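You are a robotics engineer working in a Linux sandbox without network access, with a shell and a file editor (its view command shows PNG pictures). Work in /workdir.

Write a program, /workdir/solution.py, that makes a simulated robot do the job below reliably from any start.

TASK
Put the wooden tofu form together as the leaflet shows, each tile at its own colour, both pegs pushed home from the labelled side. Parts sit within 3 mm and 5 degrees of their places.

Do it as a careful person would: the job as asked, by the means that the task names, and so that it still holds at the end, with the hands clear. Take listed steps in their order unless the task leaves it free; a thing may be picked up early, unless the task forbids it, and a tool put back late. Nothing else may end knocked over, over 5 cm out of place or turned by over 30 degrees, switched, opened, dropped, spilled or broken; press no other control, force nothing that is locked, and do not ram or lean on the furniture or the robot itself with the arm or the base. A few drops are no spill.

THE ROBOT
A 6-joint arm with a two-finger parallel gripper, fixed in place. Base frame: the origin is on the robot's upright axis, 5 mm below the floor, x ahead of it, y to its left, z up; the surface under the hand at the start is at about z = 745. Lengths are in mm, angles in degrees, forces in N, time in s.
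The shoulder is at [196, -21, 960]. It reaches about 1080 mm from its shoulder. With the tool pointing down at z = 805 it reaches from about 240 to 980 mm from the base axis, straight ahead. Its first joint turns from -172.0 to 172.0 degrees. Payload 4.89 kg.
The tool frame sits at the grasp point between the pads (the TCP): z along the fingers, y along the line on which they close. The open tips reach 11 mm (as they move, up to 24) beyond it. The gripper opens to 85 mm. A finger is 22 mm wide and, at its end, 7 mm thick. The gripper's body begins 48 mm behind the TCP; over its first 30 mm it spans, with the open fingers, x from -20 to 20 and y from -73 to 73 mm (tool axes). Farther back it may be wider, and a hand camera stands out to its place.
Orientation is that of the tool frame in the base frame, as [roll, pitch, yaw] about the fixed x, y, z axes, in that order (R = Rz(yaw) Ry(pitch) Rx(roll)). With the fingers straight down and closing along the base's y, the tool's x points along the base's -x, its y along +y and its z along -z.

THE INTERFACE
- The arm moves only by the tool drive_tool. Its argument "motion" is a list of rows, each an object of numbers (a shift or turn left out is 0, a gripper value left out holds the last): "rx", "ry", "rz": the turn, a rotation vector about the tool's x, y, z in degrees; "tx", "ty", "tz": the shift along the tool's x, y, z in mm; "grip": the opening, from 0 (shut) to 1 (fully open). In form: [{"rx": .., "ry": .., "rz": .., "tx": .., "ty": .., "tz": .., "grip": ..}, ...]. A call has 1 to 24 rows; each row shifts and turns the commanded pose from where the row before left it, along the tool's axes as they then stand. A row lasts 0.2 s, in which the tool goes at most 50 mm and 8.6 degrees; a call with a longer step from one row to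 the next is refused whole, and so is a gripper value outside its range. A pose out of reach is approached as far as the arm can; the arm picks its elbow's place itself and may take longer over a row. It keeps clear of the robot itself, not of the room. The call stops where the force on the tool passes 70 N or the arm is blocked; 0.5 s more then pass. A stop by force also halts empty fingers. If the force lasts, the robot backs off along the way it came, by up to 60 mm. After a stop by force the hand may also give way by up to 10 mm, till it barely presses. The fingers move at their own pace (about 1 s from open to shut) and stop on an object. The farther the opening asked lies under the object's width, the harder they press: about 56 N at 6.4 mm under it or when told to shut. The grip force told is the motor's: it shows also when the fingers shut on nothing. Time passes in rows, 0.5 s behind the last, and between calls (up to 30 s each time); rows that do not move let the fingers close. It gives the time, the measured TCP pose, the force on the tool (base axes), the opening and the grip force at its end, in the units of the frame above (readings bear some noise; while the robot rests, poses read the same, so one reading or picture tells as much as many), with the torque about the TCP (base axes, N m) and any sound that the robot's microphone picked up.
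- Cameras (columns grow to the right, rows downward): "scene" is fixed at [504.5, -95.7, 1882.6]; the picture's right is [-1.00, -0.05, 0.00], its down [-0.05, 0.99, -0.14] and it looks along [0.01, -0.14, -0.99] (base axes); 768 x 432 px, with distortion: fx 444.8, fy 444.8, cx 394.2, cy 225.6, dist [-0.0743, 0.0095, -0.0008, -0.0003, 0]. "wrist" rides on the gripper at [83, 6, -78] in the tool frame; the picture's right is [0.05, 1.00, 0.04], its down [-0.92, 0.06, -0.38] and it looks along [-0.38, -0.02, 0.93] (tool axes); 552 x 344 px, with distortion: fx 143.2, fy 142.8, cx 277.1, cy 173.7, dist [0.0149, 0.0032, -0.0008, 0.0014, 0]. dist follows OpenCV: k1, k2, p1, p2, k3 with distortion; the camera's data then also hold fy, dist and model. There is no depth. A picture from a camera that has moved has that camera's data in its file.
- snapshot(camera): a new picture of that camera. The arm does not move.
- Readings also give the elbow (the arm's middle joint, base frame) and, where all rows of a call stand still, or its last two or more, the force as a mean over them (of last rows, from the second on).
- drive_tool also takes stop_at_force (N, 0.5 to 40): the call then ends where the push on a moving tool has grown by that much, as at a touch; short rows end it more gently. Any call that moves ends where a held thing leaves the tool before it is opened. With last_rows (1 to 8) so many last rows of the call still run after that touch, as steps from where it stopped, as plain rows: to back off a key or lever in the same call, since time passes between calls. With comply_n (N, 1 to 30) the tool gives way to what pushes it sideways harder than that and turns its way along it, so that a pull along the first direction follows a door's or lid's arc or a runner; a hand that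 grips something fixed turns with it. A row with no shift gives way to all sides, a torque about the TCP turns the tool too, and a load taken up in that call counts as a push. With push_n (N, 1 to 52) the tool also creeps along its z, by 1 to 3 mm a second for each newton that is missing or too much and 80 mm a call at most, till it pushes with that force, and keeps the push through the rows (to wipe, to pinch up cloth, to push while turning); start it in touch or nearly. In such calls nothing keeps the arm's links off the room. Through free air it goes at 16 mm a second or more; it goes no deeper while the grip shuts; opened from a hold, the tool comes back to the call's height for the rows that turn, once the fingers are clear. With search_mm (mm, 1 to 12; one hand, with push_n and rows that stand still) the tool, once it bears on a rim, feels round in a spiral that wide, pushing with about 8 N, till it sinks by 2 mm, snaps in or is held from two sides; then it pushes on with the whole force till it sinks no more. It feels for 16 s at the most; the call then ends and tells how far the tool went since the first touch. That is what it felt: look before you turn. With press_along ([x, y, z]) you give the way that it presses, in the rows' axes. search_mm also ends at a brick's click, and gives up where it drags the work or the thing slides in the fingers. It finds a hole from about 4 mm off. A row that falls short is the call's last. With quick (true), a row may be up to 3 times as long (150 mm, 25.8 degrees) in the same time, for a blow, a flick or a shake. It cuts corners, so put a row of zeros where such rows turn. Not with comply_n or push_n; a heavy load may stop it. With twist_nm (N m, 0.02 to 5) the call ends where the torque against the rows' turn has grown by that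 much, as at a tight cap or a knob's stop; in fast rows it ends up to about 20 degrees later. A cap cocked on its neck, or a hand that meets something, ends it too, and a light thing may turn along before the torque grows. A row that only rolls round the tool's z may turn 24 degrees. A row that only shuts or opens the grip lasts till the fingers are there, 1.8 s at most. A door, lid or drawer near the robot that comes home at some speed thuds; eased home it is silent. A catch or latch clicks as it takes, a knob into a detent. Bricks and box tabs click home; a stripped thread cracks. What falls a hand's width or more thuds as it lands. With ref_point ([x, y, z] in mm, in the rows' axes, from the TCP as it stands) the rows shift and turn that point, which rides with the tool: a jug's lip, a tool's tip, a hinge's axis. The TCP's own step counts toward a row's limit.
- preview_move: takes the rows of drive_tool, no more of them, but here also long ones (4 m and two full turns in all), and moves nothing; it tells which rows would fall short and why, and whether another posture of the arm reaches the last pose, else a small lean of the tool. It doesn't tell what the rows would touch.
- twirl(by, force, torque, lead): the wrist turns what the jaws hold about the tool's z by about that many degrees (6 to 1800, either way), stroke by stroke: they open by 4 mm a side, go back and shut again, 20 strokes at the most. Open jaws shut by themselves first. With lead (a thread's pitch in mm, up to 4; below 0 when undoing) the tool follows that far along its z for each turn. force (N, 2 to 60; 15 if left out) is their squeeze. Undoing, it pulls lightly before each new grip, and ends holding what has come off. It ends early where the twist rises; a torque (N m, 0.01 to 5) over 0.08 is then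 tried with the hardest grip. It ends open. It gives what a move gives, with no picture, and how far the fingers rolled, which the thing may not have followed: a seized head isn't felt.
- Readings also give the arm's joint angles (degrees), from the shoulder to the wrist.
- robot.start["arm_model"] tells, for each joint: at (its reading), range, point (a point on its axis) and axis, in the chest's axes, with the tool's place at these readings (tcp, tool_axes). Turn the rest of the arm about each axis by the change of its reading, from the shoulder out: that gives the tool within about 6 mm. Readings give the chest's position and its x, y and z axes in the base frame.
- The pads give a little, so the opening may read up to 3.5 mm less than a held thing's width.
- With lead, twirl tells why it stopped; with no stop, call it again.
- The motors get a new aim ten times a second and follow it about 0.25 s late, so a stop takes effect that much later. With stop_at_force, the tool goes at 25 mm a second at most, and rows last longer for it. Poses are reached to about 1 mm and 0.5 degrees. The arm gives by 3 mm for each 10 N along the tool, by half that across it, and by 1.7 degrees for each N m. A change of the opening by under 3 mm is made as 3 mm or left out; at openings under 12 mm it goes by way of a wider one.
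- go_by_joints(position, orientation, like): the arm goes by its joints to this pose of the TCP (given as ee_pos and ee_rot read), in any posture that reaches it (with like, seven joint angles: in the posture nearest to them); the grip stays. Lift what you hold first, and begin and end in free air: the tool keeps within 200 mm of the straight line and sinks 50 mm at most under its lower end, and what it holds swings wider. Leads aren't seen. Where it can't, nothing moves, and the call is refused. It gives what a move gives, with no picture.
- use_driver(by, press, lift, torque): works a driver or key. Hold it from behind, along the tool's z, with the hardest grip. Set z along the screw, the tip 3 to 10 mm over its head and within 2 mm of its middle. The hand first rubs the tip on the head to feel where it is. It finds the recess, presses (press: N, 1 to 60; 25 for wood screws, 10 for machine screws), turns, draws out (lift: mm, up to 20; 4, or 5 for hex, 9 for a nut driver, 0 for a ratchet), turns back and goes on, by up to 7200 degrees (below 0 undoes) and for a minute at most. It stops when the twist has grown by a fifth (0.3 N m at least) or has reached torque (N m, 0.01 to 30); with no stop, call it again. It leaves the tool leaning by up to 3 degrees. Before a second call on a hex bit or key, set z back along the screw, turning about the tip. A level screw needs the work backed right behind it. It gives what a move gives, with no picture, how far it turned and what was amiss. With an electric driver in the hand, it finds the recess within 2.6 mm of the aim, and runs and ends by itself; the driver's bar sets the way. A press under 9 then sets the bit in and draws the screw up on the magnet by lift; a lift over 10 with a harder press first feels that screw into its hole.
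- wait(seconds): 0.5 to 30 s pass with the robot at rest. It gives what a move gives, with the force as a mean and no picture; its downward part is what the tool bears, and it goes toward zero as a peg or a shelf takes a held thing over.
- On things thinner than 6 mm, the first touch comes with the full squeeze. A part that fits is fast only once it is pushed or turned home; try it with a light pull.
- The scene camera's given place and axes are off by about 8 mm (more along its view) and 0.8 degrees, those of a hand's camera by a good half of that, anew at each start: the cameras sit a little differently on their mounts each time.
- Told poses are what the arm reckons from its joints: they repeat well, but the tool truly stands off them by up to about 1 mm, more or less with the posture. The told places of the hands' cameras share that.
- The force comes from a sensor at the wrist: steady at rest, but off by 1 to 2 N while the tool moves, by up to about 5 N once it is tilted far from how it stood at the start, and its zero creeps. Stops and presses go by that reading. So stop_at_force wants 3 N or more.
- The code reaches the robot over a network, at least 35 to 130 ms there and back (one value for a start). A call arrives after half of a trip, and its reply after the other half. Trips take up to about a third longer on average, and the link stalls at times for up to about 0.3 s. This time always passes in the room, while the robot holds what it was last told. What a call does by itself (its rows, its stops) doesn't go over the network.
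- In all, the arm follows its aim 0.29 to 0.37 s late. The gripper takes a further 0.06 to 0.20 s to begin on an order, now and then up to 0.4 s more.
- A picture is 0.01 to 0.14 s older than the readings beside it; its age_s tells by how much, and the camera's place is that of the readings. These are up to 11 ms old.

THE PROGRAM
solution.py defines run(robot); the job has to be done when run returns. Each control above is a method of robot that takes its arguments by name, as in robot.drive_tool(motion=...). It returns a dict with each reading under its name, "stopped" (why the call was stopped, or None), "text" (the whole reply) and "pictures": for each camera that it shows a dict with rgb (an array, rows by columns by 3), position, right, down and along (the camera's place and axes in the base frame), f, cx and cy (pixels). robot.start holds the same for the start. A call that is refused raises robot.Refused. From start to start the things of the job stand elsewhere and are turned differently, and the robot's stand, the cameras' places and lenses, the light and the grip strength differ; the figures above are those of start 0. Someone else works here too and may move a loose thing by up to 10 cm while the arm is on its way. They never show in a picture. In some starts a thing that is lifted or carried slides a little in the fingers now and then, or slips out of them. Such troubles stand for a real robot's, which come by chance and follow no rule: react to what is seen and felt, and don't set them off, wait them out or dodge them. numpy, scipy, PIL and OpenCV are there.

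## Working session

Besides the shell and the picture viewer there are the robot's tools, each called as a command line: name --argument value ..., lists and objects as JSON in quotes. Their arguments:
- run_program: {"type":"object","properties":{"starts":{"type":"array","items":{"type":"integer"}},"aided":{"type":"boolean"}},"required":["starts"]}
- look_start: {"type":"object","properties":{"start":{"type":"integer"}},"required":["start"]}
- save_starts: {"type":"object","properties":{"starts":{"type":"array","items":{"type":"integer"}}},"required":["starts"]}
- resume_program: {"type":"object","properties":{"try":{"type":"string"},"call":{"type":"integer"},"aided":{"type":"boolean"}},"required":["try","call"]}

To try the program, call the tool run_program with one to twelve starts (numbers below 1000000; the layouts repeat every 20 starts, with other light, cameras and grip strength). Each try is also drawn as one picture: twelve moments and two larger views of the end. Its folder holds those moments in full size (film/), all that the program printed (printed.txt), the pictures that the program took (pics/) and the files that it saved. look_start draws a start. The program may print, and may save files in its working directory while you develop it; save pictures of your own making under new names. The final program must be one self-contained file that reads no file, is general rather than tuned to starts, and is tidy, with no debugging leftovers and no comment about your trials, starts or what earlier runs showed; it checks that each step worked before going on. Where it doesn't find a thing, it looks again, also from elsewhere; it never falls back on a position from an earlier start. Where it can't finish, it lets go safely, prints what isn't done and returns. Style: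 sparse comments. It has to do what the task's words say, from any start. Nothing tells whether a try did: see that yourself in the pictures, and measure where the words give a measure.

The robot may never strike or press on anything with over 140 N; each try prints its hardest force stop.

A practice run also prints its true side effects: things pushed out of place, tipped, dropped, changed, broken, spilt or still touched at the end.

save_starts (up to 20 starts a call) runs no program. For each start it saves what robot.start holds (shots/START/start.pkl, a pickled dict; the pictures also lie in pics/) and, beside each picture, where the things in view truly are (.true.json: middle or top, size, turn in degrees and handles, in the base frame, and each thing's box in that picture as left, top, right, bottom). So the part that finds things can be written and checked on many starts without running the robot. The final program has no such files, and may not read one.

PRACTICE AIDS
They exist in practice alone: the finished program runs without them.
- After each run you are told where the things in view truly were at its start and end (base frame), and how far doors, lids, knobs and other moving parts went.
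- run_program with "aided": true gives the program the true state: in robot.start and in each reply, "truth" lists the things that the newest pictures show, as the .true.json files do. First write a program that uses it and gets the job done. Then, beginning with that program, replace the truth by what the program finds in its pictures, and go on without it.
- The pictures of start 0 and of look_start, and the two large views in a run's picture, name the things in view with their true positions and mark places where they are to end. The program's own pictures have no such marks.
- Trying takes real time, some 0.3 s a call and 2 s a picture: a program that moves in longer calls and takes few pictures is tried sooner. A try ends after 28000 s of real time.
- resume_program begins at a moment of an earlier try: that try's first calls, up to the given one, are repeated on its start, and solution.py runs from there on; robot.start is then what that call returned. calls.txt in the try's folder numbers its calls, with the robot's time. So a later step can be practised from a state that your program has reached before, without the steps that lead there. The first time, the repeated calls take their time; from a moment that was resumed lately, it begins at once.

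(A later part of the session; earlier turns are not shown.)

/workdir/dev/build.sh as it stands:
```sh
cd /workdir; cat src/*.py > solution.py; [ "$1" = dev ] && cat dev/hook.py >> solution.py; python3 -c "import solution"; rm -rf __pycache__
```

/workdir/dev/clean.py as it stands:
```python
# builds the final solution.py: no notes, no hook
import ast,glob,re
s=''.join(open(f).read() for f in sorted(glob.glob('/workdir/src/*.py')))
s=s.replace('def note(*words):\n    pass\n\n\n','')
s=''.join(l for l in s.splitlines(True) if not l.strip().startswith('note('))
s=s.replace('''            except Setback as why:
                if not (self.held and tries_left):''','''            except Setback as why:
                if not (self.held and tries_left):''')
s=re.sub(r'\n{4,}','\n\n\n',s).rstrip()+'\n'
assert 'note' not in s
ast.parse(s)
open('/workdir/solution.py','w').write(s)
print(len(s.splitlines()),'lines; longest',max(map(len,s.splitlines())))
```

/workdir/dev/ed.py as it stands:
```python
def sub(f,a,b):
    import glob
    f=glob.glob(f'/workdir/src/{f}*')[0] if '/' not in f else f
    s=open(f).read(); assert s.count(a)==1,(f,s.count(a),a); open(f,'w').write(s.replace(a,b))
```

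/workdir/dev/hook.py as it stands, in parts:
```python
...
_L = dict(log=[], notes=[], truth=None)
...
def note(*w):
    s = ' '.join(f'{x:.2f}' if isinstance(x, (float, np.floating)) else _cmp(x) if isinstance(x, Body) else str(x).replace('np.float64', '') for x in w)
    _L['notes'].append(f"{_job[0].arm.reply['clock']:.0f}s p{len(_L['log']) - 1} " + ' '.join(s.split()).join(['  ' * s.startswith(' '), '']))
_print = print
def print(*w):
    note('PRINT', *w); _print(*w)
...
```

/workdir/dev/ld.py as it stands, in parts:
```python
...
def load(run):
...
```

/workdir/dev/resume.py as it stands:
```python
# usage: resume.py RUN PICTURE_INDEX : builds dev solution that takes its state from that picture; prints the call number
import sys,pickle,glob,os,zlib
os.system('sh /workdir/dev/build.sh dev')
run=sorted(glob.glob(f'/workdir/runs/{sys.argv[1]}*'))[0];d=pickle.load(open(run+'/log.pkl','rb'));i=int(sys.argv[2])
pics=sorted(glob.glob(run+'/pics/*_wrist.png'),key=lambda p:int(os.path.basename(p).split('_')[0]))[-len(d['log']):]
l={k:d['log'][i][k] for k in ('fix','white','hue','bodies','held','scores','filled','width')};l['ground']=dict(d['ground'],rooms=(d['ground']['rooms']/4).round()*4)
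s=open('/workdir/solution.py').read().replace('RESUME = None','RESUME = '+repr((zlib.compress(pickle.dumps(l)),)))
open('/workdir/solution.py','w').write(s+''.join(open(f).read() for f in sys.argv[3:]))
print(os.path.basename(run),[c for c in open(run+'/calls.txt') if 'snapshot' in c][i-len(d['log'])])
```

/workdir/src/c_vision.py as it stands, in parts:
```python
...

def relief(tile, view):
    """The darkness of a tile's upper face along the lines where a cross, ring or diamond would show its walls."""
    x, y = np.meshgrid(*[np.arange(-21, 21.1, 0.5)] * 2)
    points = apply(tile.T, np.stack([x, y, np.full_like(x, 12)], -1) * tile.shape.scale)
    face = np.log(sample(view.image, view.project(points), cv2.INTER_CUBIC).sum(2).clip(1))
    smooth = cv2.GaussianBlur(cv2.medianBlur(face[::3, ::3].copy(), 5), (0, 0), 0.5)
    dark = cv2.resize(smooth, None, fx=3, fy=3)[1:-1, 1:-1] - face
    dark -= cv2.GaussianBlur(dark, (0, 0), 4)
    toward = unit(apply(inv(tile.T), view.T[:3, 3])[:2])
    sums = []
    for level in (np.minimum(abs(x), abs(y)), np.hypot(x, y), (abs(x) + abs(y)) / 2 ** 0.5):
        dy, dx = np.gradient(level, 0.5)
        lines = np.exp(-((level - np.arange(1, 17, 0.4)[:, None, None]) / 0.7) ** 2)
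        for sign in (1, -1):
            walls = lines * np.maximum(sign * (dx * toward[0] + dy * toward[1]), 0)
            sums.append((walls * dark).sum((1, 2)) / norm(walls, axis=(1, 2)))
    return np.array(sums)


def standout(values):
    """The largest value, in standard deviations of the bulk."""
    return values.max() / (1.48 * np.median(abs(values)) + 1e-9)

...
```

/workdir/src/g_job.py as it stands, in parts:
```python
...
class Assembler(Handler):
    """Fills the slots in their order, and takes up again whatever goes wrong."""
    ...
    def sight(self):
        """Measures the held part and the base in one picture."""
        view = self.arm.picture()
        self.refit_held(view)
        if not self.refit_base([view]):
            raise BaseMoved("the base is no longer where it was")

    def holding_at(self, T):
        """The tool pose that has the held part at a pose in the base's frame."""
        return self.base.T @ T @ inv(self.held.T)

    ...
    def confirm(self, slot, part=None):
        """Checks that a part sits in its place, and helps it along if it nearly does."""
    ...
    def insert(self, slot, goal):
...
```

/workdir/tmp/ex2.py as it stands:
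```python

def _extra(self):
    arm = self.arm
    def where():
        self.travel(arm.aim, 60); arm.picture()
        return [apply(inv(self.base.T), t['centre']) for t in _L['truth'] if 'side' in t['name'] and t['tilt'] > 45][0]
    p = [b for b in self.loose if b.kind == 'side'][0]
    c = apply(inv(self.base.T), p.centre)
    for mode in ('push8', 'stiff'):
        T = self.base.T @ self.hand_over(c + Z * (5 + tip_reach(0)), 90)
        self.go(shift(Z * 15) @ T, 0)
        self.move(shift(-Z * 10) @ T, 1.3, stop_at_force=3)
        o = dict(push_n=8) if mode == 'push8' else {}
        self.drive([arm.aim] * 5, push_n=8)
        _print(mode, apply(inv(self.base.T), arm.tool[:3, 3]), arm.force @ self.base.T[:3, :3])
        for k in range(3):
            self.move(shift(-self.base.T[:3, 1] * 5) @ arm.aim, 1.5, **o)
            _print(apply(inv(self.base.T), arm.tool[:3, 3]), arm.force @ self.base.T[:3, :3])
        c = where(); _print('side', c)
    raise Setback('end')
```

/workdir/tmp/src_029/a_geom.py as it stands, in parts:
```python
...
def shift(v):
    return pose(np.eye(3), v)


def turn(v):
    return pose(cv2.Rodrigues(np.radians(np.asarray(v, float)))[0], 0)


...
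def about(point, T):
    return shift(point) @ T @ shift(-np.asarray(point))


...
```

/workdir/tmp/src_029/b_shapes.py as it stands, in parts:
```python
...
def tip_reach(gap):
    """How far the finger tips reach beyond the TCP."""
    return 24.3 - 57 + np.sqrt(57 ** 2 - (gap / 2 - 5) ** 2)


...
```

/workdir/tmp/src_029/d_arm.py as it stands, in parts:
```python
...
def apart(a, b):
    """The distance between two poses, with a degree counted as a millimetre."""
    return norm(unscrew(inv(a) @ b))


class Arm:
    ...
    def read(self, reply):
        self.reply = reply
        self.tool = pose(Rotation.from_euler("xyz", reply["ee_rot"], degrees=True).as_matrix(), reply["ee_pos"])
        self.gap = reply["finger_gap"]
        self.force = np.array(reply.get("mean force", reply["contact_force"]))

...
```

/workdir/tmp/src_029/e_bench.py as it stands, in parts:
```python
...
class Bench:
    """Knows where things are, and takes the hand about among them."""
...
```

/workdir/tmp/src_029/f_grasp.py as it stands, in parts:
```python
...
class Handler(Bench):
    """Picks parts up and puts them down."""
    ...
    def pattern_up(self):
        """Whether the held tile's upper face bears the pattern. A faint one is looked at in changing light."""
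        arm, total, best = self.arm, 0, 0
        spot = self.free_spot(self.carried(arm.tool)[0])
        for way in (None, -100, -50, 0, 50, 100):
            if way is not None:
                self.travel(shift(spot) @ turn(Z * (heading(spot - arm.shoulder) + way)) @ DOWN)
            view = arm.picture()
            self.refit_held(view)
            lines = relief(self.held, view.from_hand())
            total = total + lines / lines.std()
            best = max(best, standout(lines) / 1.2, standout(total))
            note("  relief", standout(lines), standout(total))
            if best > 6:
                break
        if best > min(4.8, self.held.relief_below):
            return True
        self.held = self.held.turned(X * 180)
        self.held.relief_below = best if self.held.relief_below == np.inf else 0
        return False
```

View /workdir/tmp/o.png

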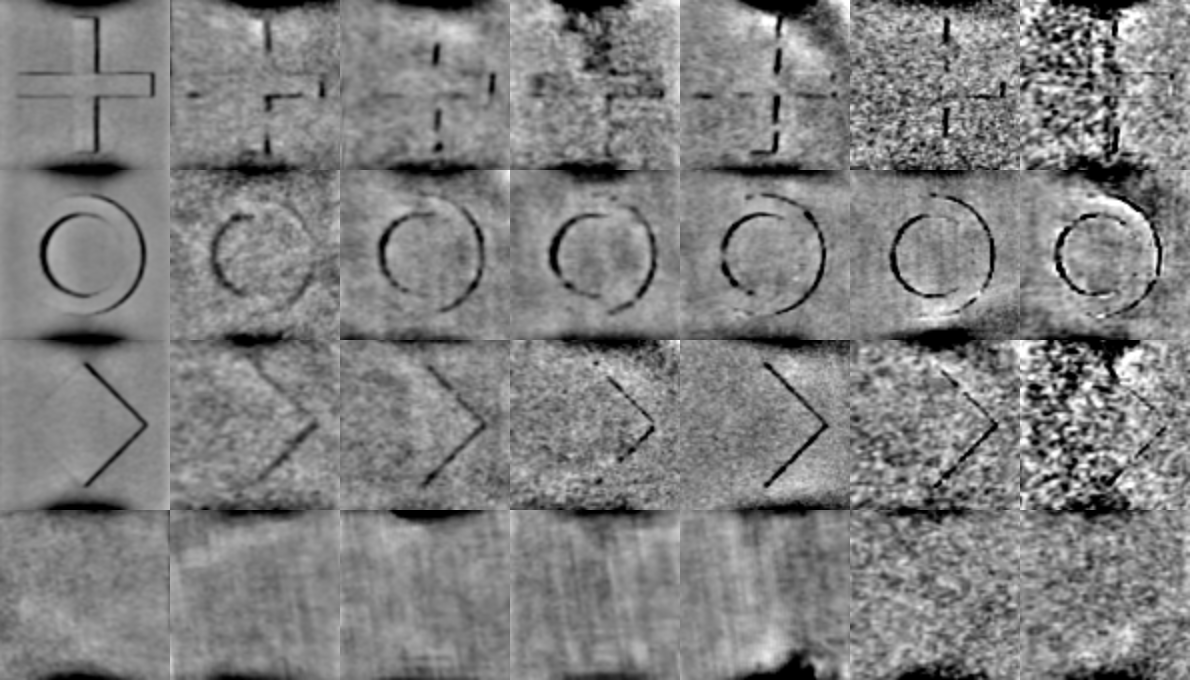

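```bash
cd /workdir; cat > tmp/a.py <<'E'
import pickle,numpy as np
np.set_printoptions(suppress=True,precision=1,linewidth=200)
R=pickle.load(open('/workdir/tmp/relief.pkl','rb'))
lv=np.arange(1,17,.4)
def pat(L):
    s=1.48*np.median(abs(L))+1e-9
    at=lambda r,l:np.interp(l+np.array([-.4,0,.4]),lv,L[r])
    return np.array([at(0,3).max(),((at(2,14.7)+at(3,10.4)[::-1])/2**.5).max(),at(4,10.9).max()])/s
neg=[];pos={0:[],1:[],2:[]}
for r in R:
    c=('green','yellow','red').index(r['colour'])
    up=None if not r['tilts'] else np.median(r['tilts'])<90
    tot=0;S=[];T=[]
    for L in r['lines']:
        tot=tot+L/L.std();S.append(pat(L));T.append(pat(tot))
    S,T=np.array(S),np.array(T)
    if up: pos[c].append(S[0,c]);neg+=list(np.delete(S,c,1).ravel())
    if up is not None and not up: print('DOWN',r['run'],r['idx'][0],c,S[:,c],T[:,c],'any',S.max().round(1),T.max().round(1))
    elif max(S[:,c].max(),T[:,c].max())<5.5 or len(S)>3: print('up' if up else '??',r['run'],r['idx'][0],c,S[:,c],T[:,c])
for c in pos: print(c,np.percentile(pos[c],[0,5,10,25,50,75]))
print(len(neg),np.percentile(neg,[50,90,99,100]))
E
python3 tmp/a.py
```

```text
up 015_start6 40 0 [-0.4] [-0.4]
up 016_start19 45 0 [ 3.   5.4 -2.   0.8  4.7 12.5] [3.  4.9 2.1 1.9 2.4 4.4]
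up 016_start3 55 0 [3.9 0.9] [3.9 2.8]
up 017_start0 93 0 [5.1 5.5 0.6 6.2] [5.1 5.4 4.5 6.1]
up 017_start0 496 1 [4.4] [4.4]
up 017_start0 616 1 [5.4] [5.4]
DOWN 017_start1 107 2 [-0.7  0.2  0.6  0.   0.2 -1. ] [-0.7 -0.3 -0.8 -0.6 -0.7 -0.9] any 1.5 0.7
DOWN 017_start1 121 2 [ 0.7 -0.9 -0.3  0.2 -1.1 -0.5] [ 0.7 -0.2 -0.3 -0.3 -0.7 -0.8] any 2.6 1.8
DOWN 017_start1 142 1 [0.6] [0.6] any 0.6 0.6
DOWN 017_start1 150 1 [-0.1  0.4  1.4 -0.1  0.5  0. ] [-0.1  0.   0.8  0.7  0.9  0.7] any 4.0 2.0
up 017_start1 167 1 [3.4] [3.4]
DOWN 017_start8 65 2 [-0.   0.4 -0.3  0.6  1.9  1.6] [-0.   0.2 -0.4 -0.3  0.4  0.7] any 1.9 0.8
DOWN 017_start8 143 1 [-1.1  1.2 -0.4  1.5] [-1.1 -0.2 -0.4 -0.2] any 1.8 1.3
DOWN 019_start0 62 2 [-0.2  0.3  0.8 -0.2  1.1  0.8] [-0.2 -0.  -0.  -0.1  0.4  0.7] any 1.8 0.7
up 019_start11 53 0 [-1.2] [-1.2]
DOWN 024_start107 72 0 [ 0.1  0.4 -0.3] [ 0.1 -0.1 -0.4] any 2.0 3.0
DOWN 024_start107 88 0 [-0.7  0.7  0.2  0.8  1.   0.6] [-0.7 -0.3 -0.2  0.2  0.5  0.7] any 1.8 1.0
up 024_start108 40 0 [-1.] [-1.]
up 025_start111 40 0 [2.5] [2.5]
DOWN 030_start108 83 1 [ 1.2 -0.2  0.6  0.2  0.1  0.1] [1.2 0.5 0.7 0.3 0.2 0.2] any 2.8 2.2
up 030_start210 71 1 [4.4] [4.4]
0 [-4.2 -0.4  2.2  5.8 11.2 17.2]
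1 [ 3.4  5.9  8.4 13.8 20.9 29.8]
2 [ 2.   3.2  4.7  6.2 12.8 19.8]
628 [0.2 1.5 2.9 4. ]
```

```bash
cd /workdir && cat > tmp/a.py <<'E'
import pickle,numpy as np,sys
np.set_printoptions(suppress=True,precision=1,linewidth=200)
R=pickle.load(open('/workdir/tmp/relief.pkl','rb'))
lv=np.arange(1,17,.4)
W=[(3,),(10.4,14.7),(10.9,)]
def pat(L):
    s=1.48*np.median(abs(L))+1e-9
    return np.array([abs(L[2*c:2*c+2][:,abs(lv[:,None]-W[c]).min(1)<.65]).max() for c in range(3)])/s
neg=[];pos={0:[],1:[],2:[]};negc={0:[],1:[],2:[]}
for r in R:
    c=('green','yellow','red').index(r['colour'])
    up=None if not r['tilts'] else np.median(r['tilts'])<90
    tot=0;S=[];T=[]
    for L in r['lines']:
        tot=tot+L/L.std();S.append(pat(L));T.append(pat(tot))
    S,T=np.array(S),np.array(T)
    if up: pos[c].append(S[0,c])
    if up is not None and not up: print('DOWN',r['run'],r['idx'][0],c,S[:,c],T[:,c],'any',S.max(0).round(1),T.max(0).round(1))
    elif max(S[:,c].max(),T[:,c].max())<5.5 or len(S)>3: print('up' if up else '??',r['run'],r['idx'][0],c,S[:,c],T[:,c])
for c in pos: print(c,np.percentile(pos[c],[0,5,10,25,50,75]))
E
python3 tmp/a.py
```

```text
up 016_start19 45 0 [ 3.   5.4  3.2  6.1  4.7 12.5] [3.  4.9 2.5 2.  2.4 4.4]
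up 016_start3 55 0 [3.9 0.9] [3.9 2.8]
up 017_start0 93 0 [5.1 5.5 1.4 6.2] [5.1 5.4 4.5 6.1]
DOWN 017_start1 107 2 [1.9 0.7 1.2 1.7 1.9 1.5] [1.9 1.3 1.  1.5 1.6 1.7] any [2.2 2.  1.9] [1.8 1.9 1.9]
DOWN 017_start1 121 2 [1.  1.5 0.8 2.  2.5 1.3] [1.  0.7 1.  1.5 1.4 1.7] any [2.4 2.9 2.5] [1.5 1.8 1.7]
DOWN 017_start1 142 1 [2.2] [2.2] any [2.3 2.2 1.6] [2.3 2.2 1.6]
DOWN 017_start1 150 1 [1.6 1.5 2.1 1.6 1.5 2.6] [1.6 0.9 1.  1.3 1.3 0.9] any [4.  2.6 1.4] [2.3 1.6 1.4]
up 017_start1 167 1 [4.9] [4.9]
DOWN 017_start8 65 2 [1.2 1.7 1.  0.8 1.9 1.5] [1.2 1.8 1.6 1.2 0.9 0.8] any [2.7 2.6 1.9] [2.3 2.3 1.8]
DOWN 017_start8 143 1 [1.4 2.1 1.3 2.3] [1.4 1.5 2.2 1.5] any [2.1 2.3 1.8] [1.6 2.2 1.6]
DOWN 019_start0 62 2 [0.4 1.  0.8 2.6 1.2 0.7] [0.4 0.7 0.8 0.8 0.6 0.6] any [2.  2.5 2.6] [1.3 2.4 0.8]
up 019_start11 53 0 [5.] [5.]
DOWN 024_start107 72 0 [1.1 2.3 1.4] [1.1 1.4 2.3] any [2.3 3.2 1.7] [2.3 3.5 2. ]
DOWN 024_start107 88 0 [1.1 1.5 4.1 3.  1.3 0.6] [1.1 1.3 3.1 3.  2.2 1.8] any [4.1 2.6 2. ] [3.1 2.5 1.9]
up 024_start108 40 0 [4.] [4.]
up 025_start111 40 0 [4.9] [4.9]
DOWN 030_start108 83 1 [1.5 1.2 2.  2.  0.9 2. ] [1.5 2.1 1.7 1.9 1.8 2. ] any [2.8 2.  1.9] [2.2 2.1 1.7]
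0 [ 1.   2.5  3.7  6.2 11.2 17.2]
1 [ 4.9  7.3  8.5 13.2 19.1 26.9]
2 [ 2.2  3.4  4.9  6.4 13.1 20.5]
```

```bash
cd /workdir && grep -n "TILE_COLOURS\|^[A-Z_]* = " src/b_shapes.py src/c_vision.py | head -30; cat dev/ed.py; sed -n 1,60p src/b_shapes.py
```

```text
src/b_shapes.py:3:OPEN = 85.0
src/b_shapes.py:4:TRAY = 8.0
src/b_shapes.py:5:RIBS = (-90, -30, 30, 90)
src/b_shapes.py:6:CELLS = (-60, 0, 60)
src/b_shapes.py:7:POSTS = (-128, 128)
src/b_shapes.py:8:TILE_COLOURS = ("green", "yellow", "red")
src/b_shapes.py:11:DRAWINGS = {
src/b_shapes.py:23:PERIOD = {"base": 180, "side": 180, "cross": 180, "tile": 90, "block": 90, "bar": 180, "peg": 360}
src/b_shapes.py:24:WOOD = {"base": "dark", "side": "light", "cross": "light", "block": "dark", "bar": "light", "peg": "black"}
src/b_shapes.py:173:PALM = skin(np.array([box(76, 86, -160, -58), box(114, 56, -160, -83), box(50, 60, -125, -68, x=80),
src/c_vision.py:3:FLAT = np.array([30, 30, 6, 0.05, 0.05, 20])
src/c_vision.py:4:LOOSE = np.array([30, 30, 10, 20, 20, 20])
src/c_vision.py:390:FALLS = {"side": [X * 90, X * 180], "cross": [X * 90, X * 180], "bar": [X * 90], "tile": [X * 90],
src/c_vision.py:458:    total = sum(np.array([sample(v.mask(c), v.project(points)) * s for c in TILE_COLOURS]) for v, s in zip(views, seen))
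def sub(f,a,b):
    import glob
    f=glob.glob(f'/workdir/src/{f}*')[0] if '/' not in f else f
    s=open(f).read(); assert s.count(a)==1,(f,s.count(a),a); open(f,'w').write(s.replace(a,b))
# ---------------------------------------------------------------- shapes

OPEN = 85.0
TRAY = 8.0
RIBS = (-90, -30, 30, 90)
CELLS = (-60, 0, 60)
POSTS = (-128, 128)
TILE_COLOURS = ("green", "yellow", "red")

# Solids and cut-outs at the kit's nominal size; the scale of the kit at hand is measured.
DRAWINGS = {
    "base": ([box(290, 140, 0, 20)] + [box(290, 34.5, 0, 26, y=y) for y in (-52.75, 52.75)]
             + [box(34.5, 140, 0, 26, x) for x in (-127.75, 127.75)]
             + [box(10, 49, 0, 26, x) for x in RIBS] + [box(22, 16, 0, 130, x) for x in POSTS],
             [box(10, 16, 106.2, 116.3, x) for x in POSTS]),
    "side": ([box(220, 10, 0, 50)], [box(11, 10, 28, 50, x) for x in RIBS]),
    "cross": ([box(100, 10, 0, 44)], [box(11, 10, 0, 22.5, x) for x in (-30, 30)]),
    "tile": ([box(48.5, 48.5, 0, 12)], []),
    "block": ([box(48.5, 48.5, 0, 22), box(18, 18, 0, 58)], []),
    "bar": ([box(300, 36, 0, 16)], [box(23, 17, 0, 16, x) for x in POSTS]),
    "peg": ([box(16, 18, 0, 18, y=-19), box(9, 50, 0, 9, y=-3), box(4.4, 6, 0, 9, y=25)], []),
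}
PERIOD = {"base": 180, "side": 180, "cross": 180, "tile": 90, "block": 90, "bar": 180, "peg": 360}
WOOD = {"base": "dark", "side": "light", "cross": "light", "block": "dark", "bar": "light", "peg": "black"}


def voxels(solids, cuts):
    boxes = np.array(solids + cuts, float)
    lines = [np.unique(boxes[:, :, k]) for k in range(3)]
    middles = np.stack(np.meshgrid(*[(a[1:] + a[:-1]) / 2 for a in lines], indexing="ij"), -1)[..., None, :]
    inside = ((middles > boxes[:, 0]) & (middles < boxes[:, 1])).all(-1)
    return lines, inside[..., :len(solids)].any(-1) & ~inside[..., len(solids):].any(-1)


def cover(lines, full):
    """A few boxes that together fill the voxels."""
    left, boxes = full.copy(), []
    while left.any():
        lo = np.argwhere(left)[0]
        hi = lo + 1
        for k, step in enumerate(np.eye(3, dtype=int)):
            while hi[k] < full.shape[k] and full[tuple(map(slice, lo, hi + step))].all():
                hi = hi + step
        left[tuple(map(slice, lo, hi))] = False
        boxes.append([[lines[k][end[k]] for k in range(3)] for end in (lo, hi)])
    return np.array(boxes)


def creases(lines, full):
    """The voxels' edges, as (start, end, normal of one face, normal of the other, convex)."""
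    edges = []
    for k in range(3):
        i, j = [a for a in range(3) if a != k]
        cells = np.pad(np.moveaxis(full, k, 2), 1).astype(int)
        quad = np.stack([cells[:-1, :-1], cells[:-1, 1:], cells[1:, :-1], cells[1:, 1:]], -1)
        code = (quad @ [1, 2, 4, 8]) * (quad.sum(-1) % 2)
        for a, b in np.argwhere(code.any(2)):
            stops = np.flatnonzero(np.diff(code[a, b]))
            for first, last in zip(stops, stops[1:]):
                q = quad[a, b, last]
```

```bash
cd /workdir && python3 - <<'E'
exec(open('dev/ed.py').read())
sub('b','''WOOD = {"base"''','''# The figure cut into each tile, and how far its walls lie from its middle.
PATTERNS = {"green": ("cross", [3]), "yellow": ("ring", [10.4, 14.7]), "red": ("diamond", [10.9])}
WOOD = {"base"''')
sub('c','''def relief(tile, view):''','''FIGURES = ("cross", "ring", "diamond")
FIGURE_SIZES = np.arange(1, 17, 0.4)


def relief(tile, view):''')
sub('c','np.arange(1, 17, 0.4)[:, None, None]','FIGURE_SIZES[:, None, None]')
sub('c','''    return np.array(sums)


def standout(values):
    """The largest value, in standard deviations of the bulk."""
    return values.max() / (1.48 * np.median(abs(values)) + 1e-9)''','''    return np.reshape(sums, (len(FIGURES), 2, -1))


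def standout(lines, colour):
    """How far the walls of a tile's own pattern stand out from all the lines, in standard deviations."""
    figure, sizes = PATTERNS[colour]
    own = lines[FIGURES.index(figure)][:, abs(FIGURE_SIZES[:, None] - sizes).min(1) < 0.65]
    return abs(own).max() / (1.48 * np.median(abs(lines)) + 1e-9)''')
sub('f','''            best = max(best, standout(lines) / 1.2, standout(total))
            note("  relief", standout(lines), standout(total))
            if best > 6:
                break
        if best > min(4.8, self.held.relief_below):''','''            best = max(best, standout(lines, self.held.colour) / 1.2, standout(total, self.held.colour))
            note("  relief", standout(lines, self.held.colour), standout(total, self.held.colour))
            if best > min(4, self.held.relief_below):
                return True''')
sub('f','''                return True
            return True
''','''                return True
''')
E
sed -n '/def pattern_up/,$p' src/f_grasp.py; grep -n "standout" src/*.py
```

```text
    def pattern_up(self):
        """Whether the held tile's upper face bears the pattern. A faint one is looked at in changing light."""
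        arm, total, best = self.arm, 0, 0
        spot = self.free_spot(self.carried(arm.tool)[0])
        for way in (None, -100, -50, 0, 50, 100):
            if way is not None:
                self.travel(shift(spot) @ turn(Z * (heading(spot - arm.shoulder) + way)) @ DOWN)
            view = arm.picture()
            self.refit_held(view)
            lines = relief(self.held, view.from_hand())
            total = total + lines / lines.std()
            best = max(best, standout(lines, self.held.colour) / 1.2, standout(total, self.held.colour))
            note("  relief", standout(lines, self.held.colour), standout(total, self.held.colour))
            if best > min(4, self.held.relief_below):
                return True
        self.held = self.held.turned(X * 180)
        self.held.relief_below = best if self.held.relief_below == np.inf else 0
        return False


src/c_vision.py:500:def standout(lines, colour):
src/f_grasp.py:260:            best = max(best, standout(lines, self.held.colour) / 1.2, standout(total, self.held.colour))
src/f_grasp.py:261:            note("  relief", standout(lines, self.held.colour), standout(total, self.held.colour))
```

```bash
cd /workdir && python3 - <<'E'
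exec(open('dev/ed.py').read())
sub('f','min(4, self.held.relief_below)','min(4.5, self.held.relief_below)')
E
cat > dev/bar.py <<'E'

def _extra(self):
    slot = next(s for s in self.slots if not s.filled)
    goal = min((slot.aim @ T for T in slot.turns), key=lambda g: apart(self.holding_at(g), self.arm.tool))
    self.sight()
    pads = Z * (tip_reach(self.arm.gap) - 8)
    def spoil():
        self.held.T = shift([DX, DY, 0]) @ about(pads, turn(Y * PITCH)) @ self.held.T
        Handler.refit_held = lambda s, v: None
    if LATE:
        short, done = Assembler.short_of, []
        def _s(s, g, p):
            o = short(s, g, p)
            if not done and max(short(s, g, X * x)[2] for x in (-128, 128)) < slot.rims[0] - 2.7:
                done.append(0)
                move = Bench.move
                def _m(s, T, *a, **k):
                    Bench.move = move; old = s.held.T; spoil()
                    return move(s, T @ old @ inv(s.held.T), *a, **k)
                Bench.move = _m
            return o
        Assembler.short_of = _s
    else: spoil()
    try:
        self.insert(slot, goal); self.confirm(slot)
    except Setback as why: print('setback', why)
    for l in _L['notes']:
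        if any(w in l for w in ('feel', 'seated', 'binds', 'pressed', 'inspect')): _print(l[:170])
    raise RuntimeError('end')
E
echo 'PITCH, DX, DY, LATE = 4, 0, 0, True' > tmp/ex2.py; python3 dev/resume.py 030_start210 128 dev/bar.py tmp/ex2.py
```

```text
030_start210 659 1020.3 s snapshot
```

resume_program --try "030_start210" --call 659 --aided true

```text
start 210: the program ran to its end; ended at 1046 s after 18 calls; force stops 0; side effects: none; picture: runs/031_start210/film.png
truly, at the start (base frame, mm): mould base middle [666.0, -329.0, 815.0], turned -134.0 degrees; mould side middle [931.0, -127.0, 780.0], turned 46.0 degrees; mould side middle [892.0, -63.0, 780.0], turned 44.0 degrees; green pattern tile middle [241.0, -486.0, 752.0], turned 6.0 degrees; press block middle [705.0, -476.0, 776.0], turned 98.0 degrees; yellow pattern tile middle [436.0, -295.0, 752.0], turned -82.0 degrees; press block middle [414.0, -524.0, 785.0], turned -168.0 degrees; red pattern tile middle [309.0, -416.0, 752.0], turned 60.0 degrees; press block middle [345.0, -616.0, 785.0], turned -32.0 degrees; cross board middle [546.0, -544.0, 777.0], turned 50.0 degrees; cross board middle [509.0, -514.0, 777.0], turned 50.0 degrees; cross board middle [425.0, -658.0, 777.0], turned 49.0 degrees; cross board middle [414.0, -629.0, 777.0], turned -129.0 degrees; press bar middle [840.0, -30.0, 762.0], turned 46.0 degrees; locking peg middle [767.0, 75.0, 755.0], turned 19.0 degrees; locking peg middle [683.0, -9.0, 755.0], turned -88.0 degrees
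truly, at the end (base frame, mm): mould base middle [666.0, -329.0, 815.0], turned -134.0 degrees; mould side middle [643.0, -307.0, 793.0], turned 46.0 degrees; mould side middle [689.0, -351.0, 793.0], turned 46.0 degrees; press block middle [711.0, -283.0, 810.0], turned 46.0 degrees; press block middle [666.0, -328.0, 810.0], turned 136.0 degrees; press block middle [621.0, -375.0, 810.0], turned 46.0 degrees; cross board middle [643.0, -352.0, 796.0], turned -44.0 degrees; cross board middle [688.0, -306.0, 796.0], turned -44.0 degrees; cross board middle [599.0, -398.0, 796.0], turned -44.0 degrees; cross board middle [732.0, -260.0, 796.0], turned 136.0 degrees; press bar middle [666.0, -329.0, 850.0], turned 46.0 degrees; locking peg middle [767.0, 75.0, 755.0], turned 19.0 degrees; locking peg middle [683.0, -9.0, 755.0], turned -88.0 degrees; mould leaflet middle [872.0, -560.0, 878.0], turned -133.0 degrees; mould tile board middle [421.0, -537.0, 756.0], turned -130.0 degrees; mould bar board middle [866.0, -63.0, 756.0], turned -134.0 degrees
Stopped: 'NoneType' object has no attribute 'T'
Not in place: press bar, locking peg, locking peg
filled 12 real 23 cpu 2
```

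```bash
cd /workdir && cut -c1-160 runs/031_start210/notes.txt; tail -22 runs/031_start210/calls.txt | cut -c1-120
```

```text
1020s p0   held 0.16 0.82 0.82 [-0.32 0.31 -0. 0. 0.01]
1020s p0   base 0.92 0.91 [ 0.3 0.33 0.01 -0.02]
1022s p1   held 0.16 0.83 0.83 [ 0.03 0.08 -0. 0. -0.03]
1022s p1   base 0.91 0.89 [-0.66 0.16 -0.01 -0.03]
1025s p2   held 0.16 0.83 0.83 [-0.01 -0.08 -0. 0. 0.04]
1025s p2   base 0.92 0.88 [0.17 0.12 0.04 0.02]
1033s p2   aligned [ 0.23 -0.51 47.34] [ 0.37 -0.68 56.2 ] [0. 0.]
1037s p2   feel 0 [-0.63 -0.09 40.11] [-0.62 -0.25 37.54] [ 0.6 -0.3 -0.5]
1043s p2   seated [-0.58 -0.07 -0.71] [-0.58 -0.24 -0.43] [ 0.4 -1. 2.8]
1044s p2 PRINT Stopped: 'NoneType' object has no attribute 'T'
1046s p2 PRINT Not in place: press bar, locking peg, locking peg
656 1013.6 s drive_tool
657 1016.8 s drive_tool
658 1020.3 s drive_tool
659 1020.3 s snapshot
660 1020.5 s snapshot
661 1022.0 s drive_tool
662 1022.1 s snapshot
663 1023.7 s drive_tool
664 1025.1 s drive_tool
665 1025.2 s snapshot
666 1026.6 s drive_tool
667 1027.7 s drive_tool
668 1028.8 s drive_tool
669 1029.9 s drive_tool
670 1031.1 s drive_tool
671 1032.2 s drive_tool
672 1033.3 s drive_tool
673 1037.2 s drive_tool
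674 1040.6 s drive_tool
675 1042.7 s drive_tool
676 1044.4 s drive_tool
677 1046.0 s drive_tool
```

```bash
cd /workdir && sed -i 's/< slot.rims\[0\] - 2.7:/< slot.rims[0] - 1:/' dev/bar.py && python3 dev/resume.py 030_start210 128 dev/bar.py tmp/ex2.py
```

```text
030_start210 659 1020.3 s snapshot
```

resume_program --try "030_start210" --call 659 --aided true

```text
start 210: the program ran to its end; ended at 1084 s after 36 calls; force stops 0; side effects: none; picture: runs/032_start210/film.png
truly, at the start (base frame, mm): mould base middle [666.0, -329.0, 815.0], turned -134.0 degrees; mould side middle [931.0, -127.0, 780.0], turned 46.0 degrees; mould side middle [892.0, -63.0, 780.0], turned 44.0 degrees; green pattern tile middle [241.0, -486.0, 752.0], turned 6.0 degrees; press block middle [705.0, -476.0, 776.0], turned 98.0 degrees; yellow pattern tile middle [436.0, -295.0, 752.0], turned -82.0 degrees; press block middle [414.0, -524.0, 785.0], turned -168.0 degrees; red pattern tile middle [309.0, -416.0, 752.0], turned 60.0 degrees; press block middle [345.0, -616.0, 785.0], turned -32.0 degrees; cross board middle [546.0, -544.0, 777.0], turned 50.0 degrees; cross board middle [509.0, -514.0, 777.0], turned 50.0 degrees; cross board middle [425.0, -658.0, 777.0], turned 49.0 degrees; cross board middle [414.0, -629.0, 777.0], turned -129.0 degrees; press bar middle [840.0, -30.0, 762.0], turned 46.0 degrees; locking peg middle [767.0, 75.0, 755.0], turned 19.0 degrees; locking peg middle [683.0, -9.0, 755.0], turned -88.0 degrees
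truly, at the end (base frame, mm): mould base middle [666.0, -329.0, 815.0], turned -134.0 degrees; mould side middle [643.0, -307.0, 793.0], turned 46.0 degrees; mould side middle [689.0, -351.0, 793.0], turned 46.0 degrees; press block middle [711.0, -283.0, 810.0], turned 46.0 degrees; press block middle [666.0, -328.0, 810.0], turned 136.0 degrees; press block middle [621.0, -375.0, 810.0], turned 46.0 degrees; cross board middle [643.0, -352.0, 796.0], turned -44.0 degrees; cross board middle [688.0, -306.0, 796.0], turned -44.0 degrees; cross board middle [599.0, -398.0, 796.0], turned -44.0 degrees; cross board middle [732.0, -260.0, 796.0], turned 136.0 degrees; press bar middle [666.0, -329.0, 850.0], turned 46.0 degrees; locking peg middle [767.0, 75.0, 755.0], turned 19.0 degrees; locking peg middle [683.0, -9.0, 755.0], turned -88.0 degrees; mould tile board middle [421.0, -537.0, 756.0], turned -130.0 degrees; mould leaflet middle [872.0, -560.0, 878.0], turned -133.0 degrees
1033s p2   feel 0 [-0.47 -0.05 38.72] [-0.47 0.06 38.05] [ 0.7 -0.7 -0.4]
1037s p2   seated [ 0.09 0.13 15.01] [ 0.11 0.04 11.96] [ 0.5 -0.7 0.8]
1038s p2   binds [ 0. 0.05 13.85] [ 0. -0.04 14.14] [ 0.1 -3.3 0.7]
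1040s p2   binds [-0.13 0.2 12.74] [-0.11 -0.36 15.89] [ 0. -3.6 0.7]
1050s p4   inspect 0.94 [-0.69 -0.49 16.67 -0.48 3.06 -0.04] [vs truth [ 0.45 1.04 -0.41] y-0.1 t3/3]
1070s p4   pressed [-70.41 0. 113.08] -0.61 [ 0.8 -0.8 1.5]
1082s p8   inspect 0.98 [-0.47 0.44 -0.88 0.09 -0.06 -0.12] [vs truth [-0.02 0.53 -0.95] y-0.1 t0/0]
Stopped: end
Not in place: locking peg, locking peg
filled 13 real 65 cpu 3
```

```bash
cd /workdir; echo 'PITCH, DX, DY, LATE = -6, 0, 0, True' > tmp/ex2.py; python3 dev/resume.py 030_start210 128 dev/bar.py tmp/ex2.py
```

```text
030_start210 659 1020.3 s snapshot
```

resume_program --try "030_start210" --call 659 --aided true

```text
start 210: the program ran to its end; ended at 1086 s after 37 calls; force stops 0; side effects: none; picture: runs/033_start210/film.png
truly, at the start (base frame, mm): mould base middle [666.0, -329.0, 815.0], turned -134.0 degrees; mould side middle [931.0, -127.0, 780.0], turned 46.0 degrees; mould side middle [892.0, -63.0, 780.0], turned 44.0 degrees; green pattern tile middle [241.0, -486.0, 752.0], turned 6.0 degrees; press block middle [705.0, -476.0, 776.0], turned 98.0 degrees; yellow pattern tile middle [436.0, -295.0, 752.0], turned -82.0 degrees; press block middle [414.0, -524.0, 785.0], turned -168.0 degrees; red pattern tile middle [309.0, -416.0, 752.0], turned 60.0 degrees; press block middle [345.0, -616.0, 785.0], turned -32.0 degrees; cross board middle [546.0, -544.0, 777.0], turned 50.0 degrees; cross board middle [509.0, -514.0, 777.0], turned 50.0 degrees; cross board middle [425.0, -658.0, 777.0], turned 49.0 degrees; cross board middle [414.0, -629.0, 777.0], turned -129.0 degrees; press bar middle [840.0, -30.0, 762.0], turned 46.0 degrees; locking peg middle [767.0, 75.0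, 755.0], turned 19.0 degrees; locking peg middle [683.0, -9.0, 755.0], turned -88.0 degrees
truly, at the end (base frame, mm): mould base middle [666.0, -329.0, 815.0], turned -134.0 degrees; mould side middle [643.0, -307.0, 793.0], turned 46.0 degrees; mould side middle [689.0, -351.0, 793.0], turned 46.0 degrees; press block middle [711.0, -283.0, 810.0], turned 46.0 degrees; press block middle [666.0, -328.0, 810.0], turned 136.0 degrees; press block middle [621.0, -375.0, 810.0], turned 46.0 degrees; cross board middle [644.0, -352.0, 796.0], turned -44.0 degrees; cross board middle [688.0, -306.0, 796.0], turned -44.0 degrees; cross board middle [599.0, -398.0, 796.0], turned -44.0 degrees; cross board middle [732.0, -260.0, 796.0], turned 136.0 degrees; press bar middle [666.0, -329.0, 850.0], turned 46.0 degrees; locking peg middle [767.0, 75.0, 755.0], turned 19.0 degrees; locking peg middle [683.0, -9.0, 755.0], turned -88.0 degrees; mould tile board middle [421.0, -537.0, 756.0], turned -130.0 degrees; mould leaflet middle [872.0, -560.0, 878.0], turned -133.0 degrees
1034s p2   feel 0 [-0.1 -0.37 39.69] [-0.09 0.73 37.59] [ 1.5 -1.9 -0.4]
1038s p2   seated [-0.86 -0.17 16.69] [-0.68 0.27 26.51] [ 0.1 -1.4 0.5]
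1040s p2   binds [-0.71 -0.1 17.89] [-0.65 0.29 23.41] [ 0.9 -1.8 0.7]
1041s p2   binds [-0.76 -0.1 18.1 ] [-0.72 0.29 22.67] [-0.1 -1.6 0.7]
1051s p4   inspect 0.87 [ 0.53 -0.9 17.02 -0.93 -3.08 -0.05] [vs truth [ 0.2 -0.07 0.09] y-0.0 t3/3]
1071s p4   pressed [ 70.41 0. 113.08] -0.74 [ 1.2 -0.2 2.4]
1084s p8   inspect 0.97 [ 0.06 0.15 -0.46 0.19 -0.13 0.21] [vs truth [-0.62 0.13 -0.5 ] y0.2 t0/0]
Stopped: end
Not in place: locking peg, locking peg
filled 13 real 70 cpu 3
```

```bash
cd /workdir && echo 'PITCH, DX, DY, LATE = 3.5, 1.0, 1.0, False' > tmp/ex2.py; python3 dev/resume.py 030_start210 128 dev/bar.py tmp/ex2.py
```

```text
030_start210 659 1020.3 s snapshot
```

resume_program --try "030_start210" --call 659 --aided true

```text
start 210: the program ran to its end; ended at 1092 s after 55 calls; force stops 0; side effects: none; picture: runs/034_start210/film.png
truly, at the start (base frame, mm): mould base middle [666.0, -329.0, 815.0], turned -134.0 degrees; mould side middle [931.0, -127.0, 780.0], turned 46.0 degrees; mould side middle [892.0, -63.0, 780.0], turned 44.0 degrees; green pattern tile middle [241.0, -486.0, 752.0], turned 6.0 degrees; press block middle [705.0, -476.0, 776.0], turned 98.0 degrees; yellow pattern tile middle [436.0, -295.0, 752.0], turned -82.0 degrees; press block middle [414.0, -524.0, 785.0], turned -168.0 degrees; red pattern tile middle [309.0, -416.0, 752.0], turned 60.0 degrees; press block middle [345.0, -616.0, 785.0], turned -32.0 degrees; cross board middle [546.0, -544.0, 777.0], turned 50.0 degrees; cross board middle [509.0, -514.0, 777.0], turned 50.0 degrees; cross board middle [425.0, -658.0, 777.0], turned 49.0 degrees; cross board middle [414.0, -629.0, 777.0], turned -129.0 degrees; press bar middle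 [840.0, -30.0, 762.0], turned 46.0 degrees; locking peg middle [767.0, 75.0, 755.0], turned 19.0 degrees; locking peg middle [683.0, -9.0, 755.0], turned -88.0 degrees
truly, at the end (base frame, mm): mould base middle [666.0, -329.0, 815.0], turned -134.0 degrees; mould side middle [643.0, -307.0, 793.0], turned 46.0 degrees; mould side middle [689.0, -351.0, 793.0], turned 46.0 degrees; press block middle [711.0, -283.0, 810.0], turned 46.0 degrees; press block middle [666.0, -328.0, 810.0], turned 136.0 degrees; press block middle [621.0, -375.0, 810.0], turned 46.0 degrees; cross board middle [644.0, -352.0, 796.0], turned -44.0 degrees; cross board middle [688.0, -306.0, 796.0], turned -44.0 degrees; cross board middle [599.0, -398.0, 796.0], turned -44.0 degrees; cross board middle [733.0, -260.0, 796.0], turned 136.0 degrees; press bar middle [666.0, -328.0, 850.0], turned 46.0 degrees; locking peg middle [767.0, 75.0, 755.0], turned 19.0 degrees; locking peg middle [683.0, -9.0, 755.0], turned -88.0 degrees; mould leaflet middle [872.0, -560.0, 878.0], turned -133.0 degrees; mould bar board middle [866.0, -63.0, 756.0], turned -134.0 degrees; mould tile board middle [421.0, -537.0, 756.0], turned -130.0 degrees
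1031s p2   feel 0 [-0.1 -0.17 47.29] [ 0.11 -0.42 58.07] [ 0. -1.4 0.8]
1040s p2   feel 1 [ 0.68 0.27 46.5 ] [ 0.82 0.41 55.38] [ 0.2 -0.7 0.2]
1049s p2   feel 2 [ 0.88 -0.78 46.02] [ 0.94 -1.11 52.03] [ 0.6 -1.2 0.7]
1053s p3   feel 3 [-0.42 -0.17 46.28] [-0.38 -0.19 50.88] [ 0.3 -1.3 0.1]
1064s p3   feel 4 [-0.5 0.28 40.76] [-0.5 1.12 42.02] [ 0.2 -0.9 0.9]
1075s p3   feel 5 [ 0.39 -0.43 39.31] [ 0.39 -1.23 39.14] [-0.8 -3.7 -1.4]
1080s p3   seated [ 0.41 -0.63 -0.69] [ 0.41 -1. -0.86] [-0.4 -1.3 0.2]
1090s p5   inspect 0.94 [-0.76 -0.07 -0.75 0.13 0.11 -0.01] [vs truth [-0.03 -0. -0.93] y-0.1 t0/0]
Stopped: end
Not in place: locking peg, locking peg
filled 13 real 102 cpu 2
```

```bash
cd /workdir; python3 dev/clean.py; python3 -c "import solution"; rm -rf __pycache__; cp solution.py tmp/solution_035.py; cp -r src tmp/src_035; sed -n 1,30p solution.py; grep -n "#" solution.py | grep -v "# ----" | cut -c1-160; grep -n "open(\|truth\|pickle\|import " solution.py
```

```text
1935 lines; longest 130
"""Assembles the wooden tofu form: sides, tiles, cross boards, press blocks, bar, pegs.

Lengths are in mm and angles in degrees. Poses are 4 x 4 matrices.
"""
import collections
import functools
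import itertools

import cv2
import numpy as np
from numpy.linalg import inv, norm
from scipy import ndimage
from scipy.spatial.transform import Rotation

# ---------------------------------------------------------------- geometry

X, Y, Z = np.eye(3)
DOWN = np.diag([-1.0, 1.0, -1.0, 1.0])


def pose(axes, place):
    T = np.eye(4)
    T[:3, :3], T[:3, 3] = axes, place
    return T


def shift(v):
    return pose(np.eye(3), v)


117:# Solids and cut-outs at the kit's nominal size; the scale of the kit at hand is measured.
131:# The figure cut into each tile, and how far its walls lie from its middle.
435:            # Edges that lie close together in the picture blur into one.
807:        # The leaflet stands at the back, and its white margin looks like bare table.
812:        # The kit is spread out along the table.
1262:# Where a part can be pinched to turn it over: a point, the axis across, the width.
1271:# The axes that may point up when a part is put down, by the quarter turns that it then still needs.
1272:# The bar is let go half over, and falls flat.
1457:        if held.kind == "peg":  # its height is found by touch
1547:        # Tiles are let go at the ribs' height. The hand is too wide to go down beside a post,
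1548:        # so the outer ones are laid on the inner rib and then slid off it.
1665:            # A bar that is on both posts wedges when it is drawn back, and would lift the form.
1717:        # First low, till the peg's tip meets the finger behind the hole; then with that finger above the hole.
1863:        # Till a cross board holds them, a light knock tips the sides.
1907:                if slot is self.slots[-1] and slot.filled:  # pushing the second peg may have shifted the first
5:import collections
6:import functools
7:import itertools
9:import cv2
10:import numpy as np
11:from numpy.linalg import inv, norm
12:from scipy import ndimage
13:from scipy.spatial.transform import Rotation
```

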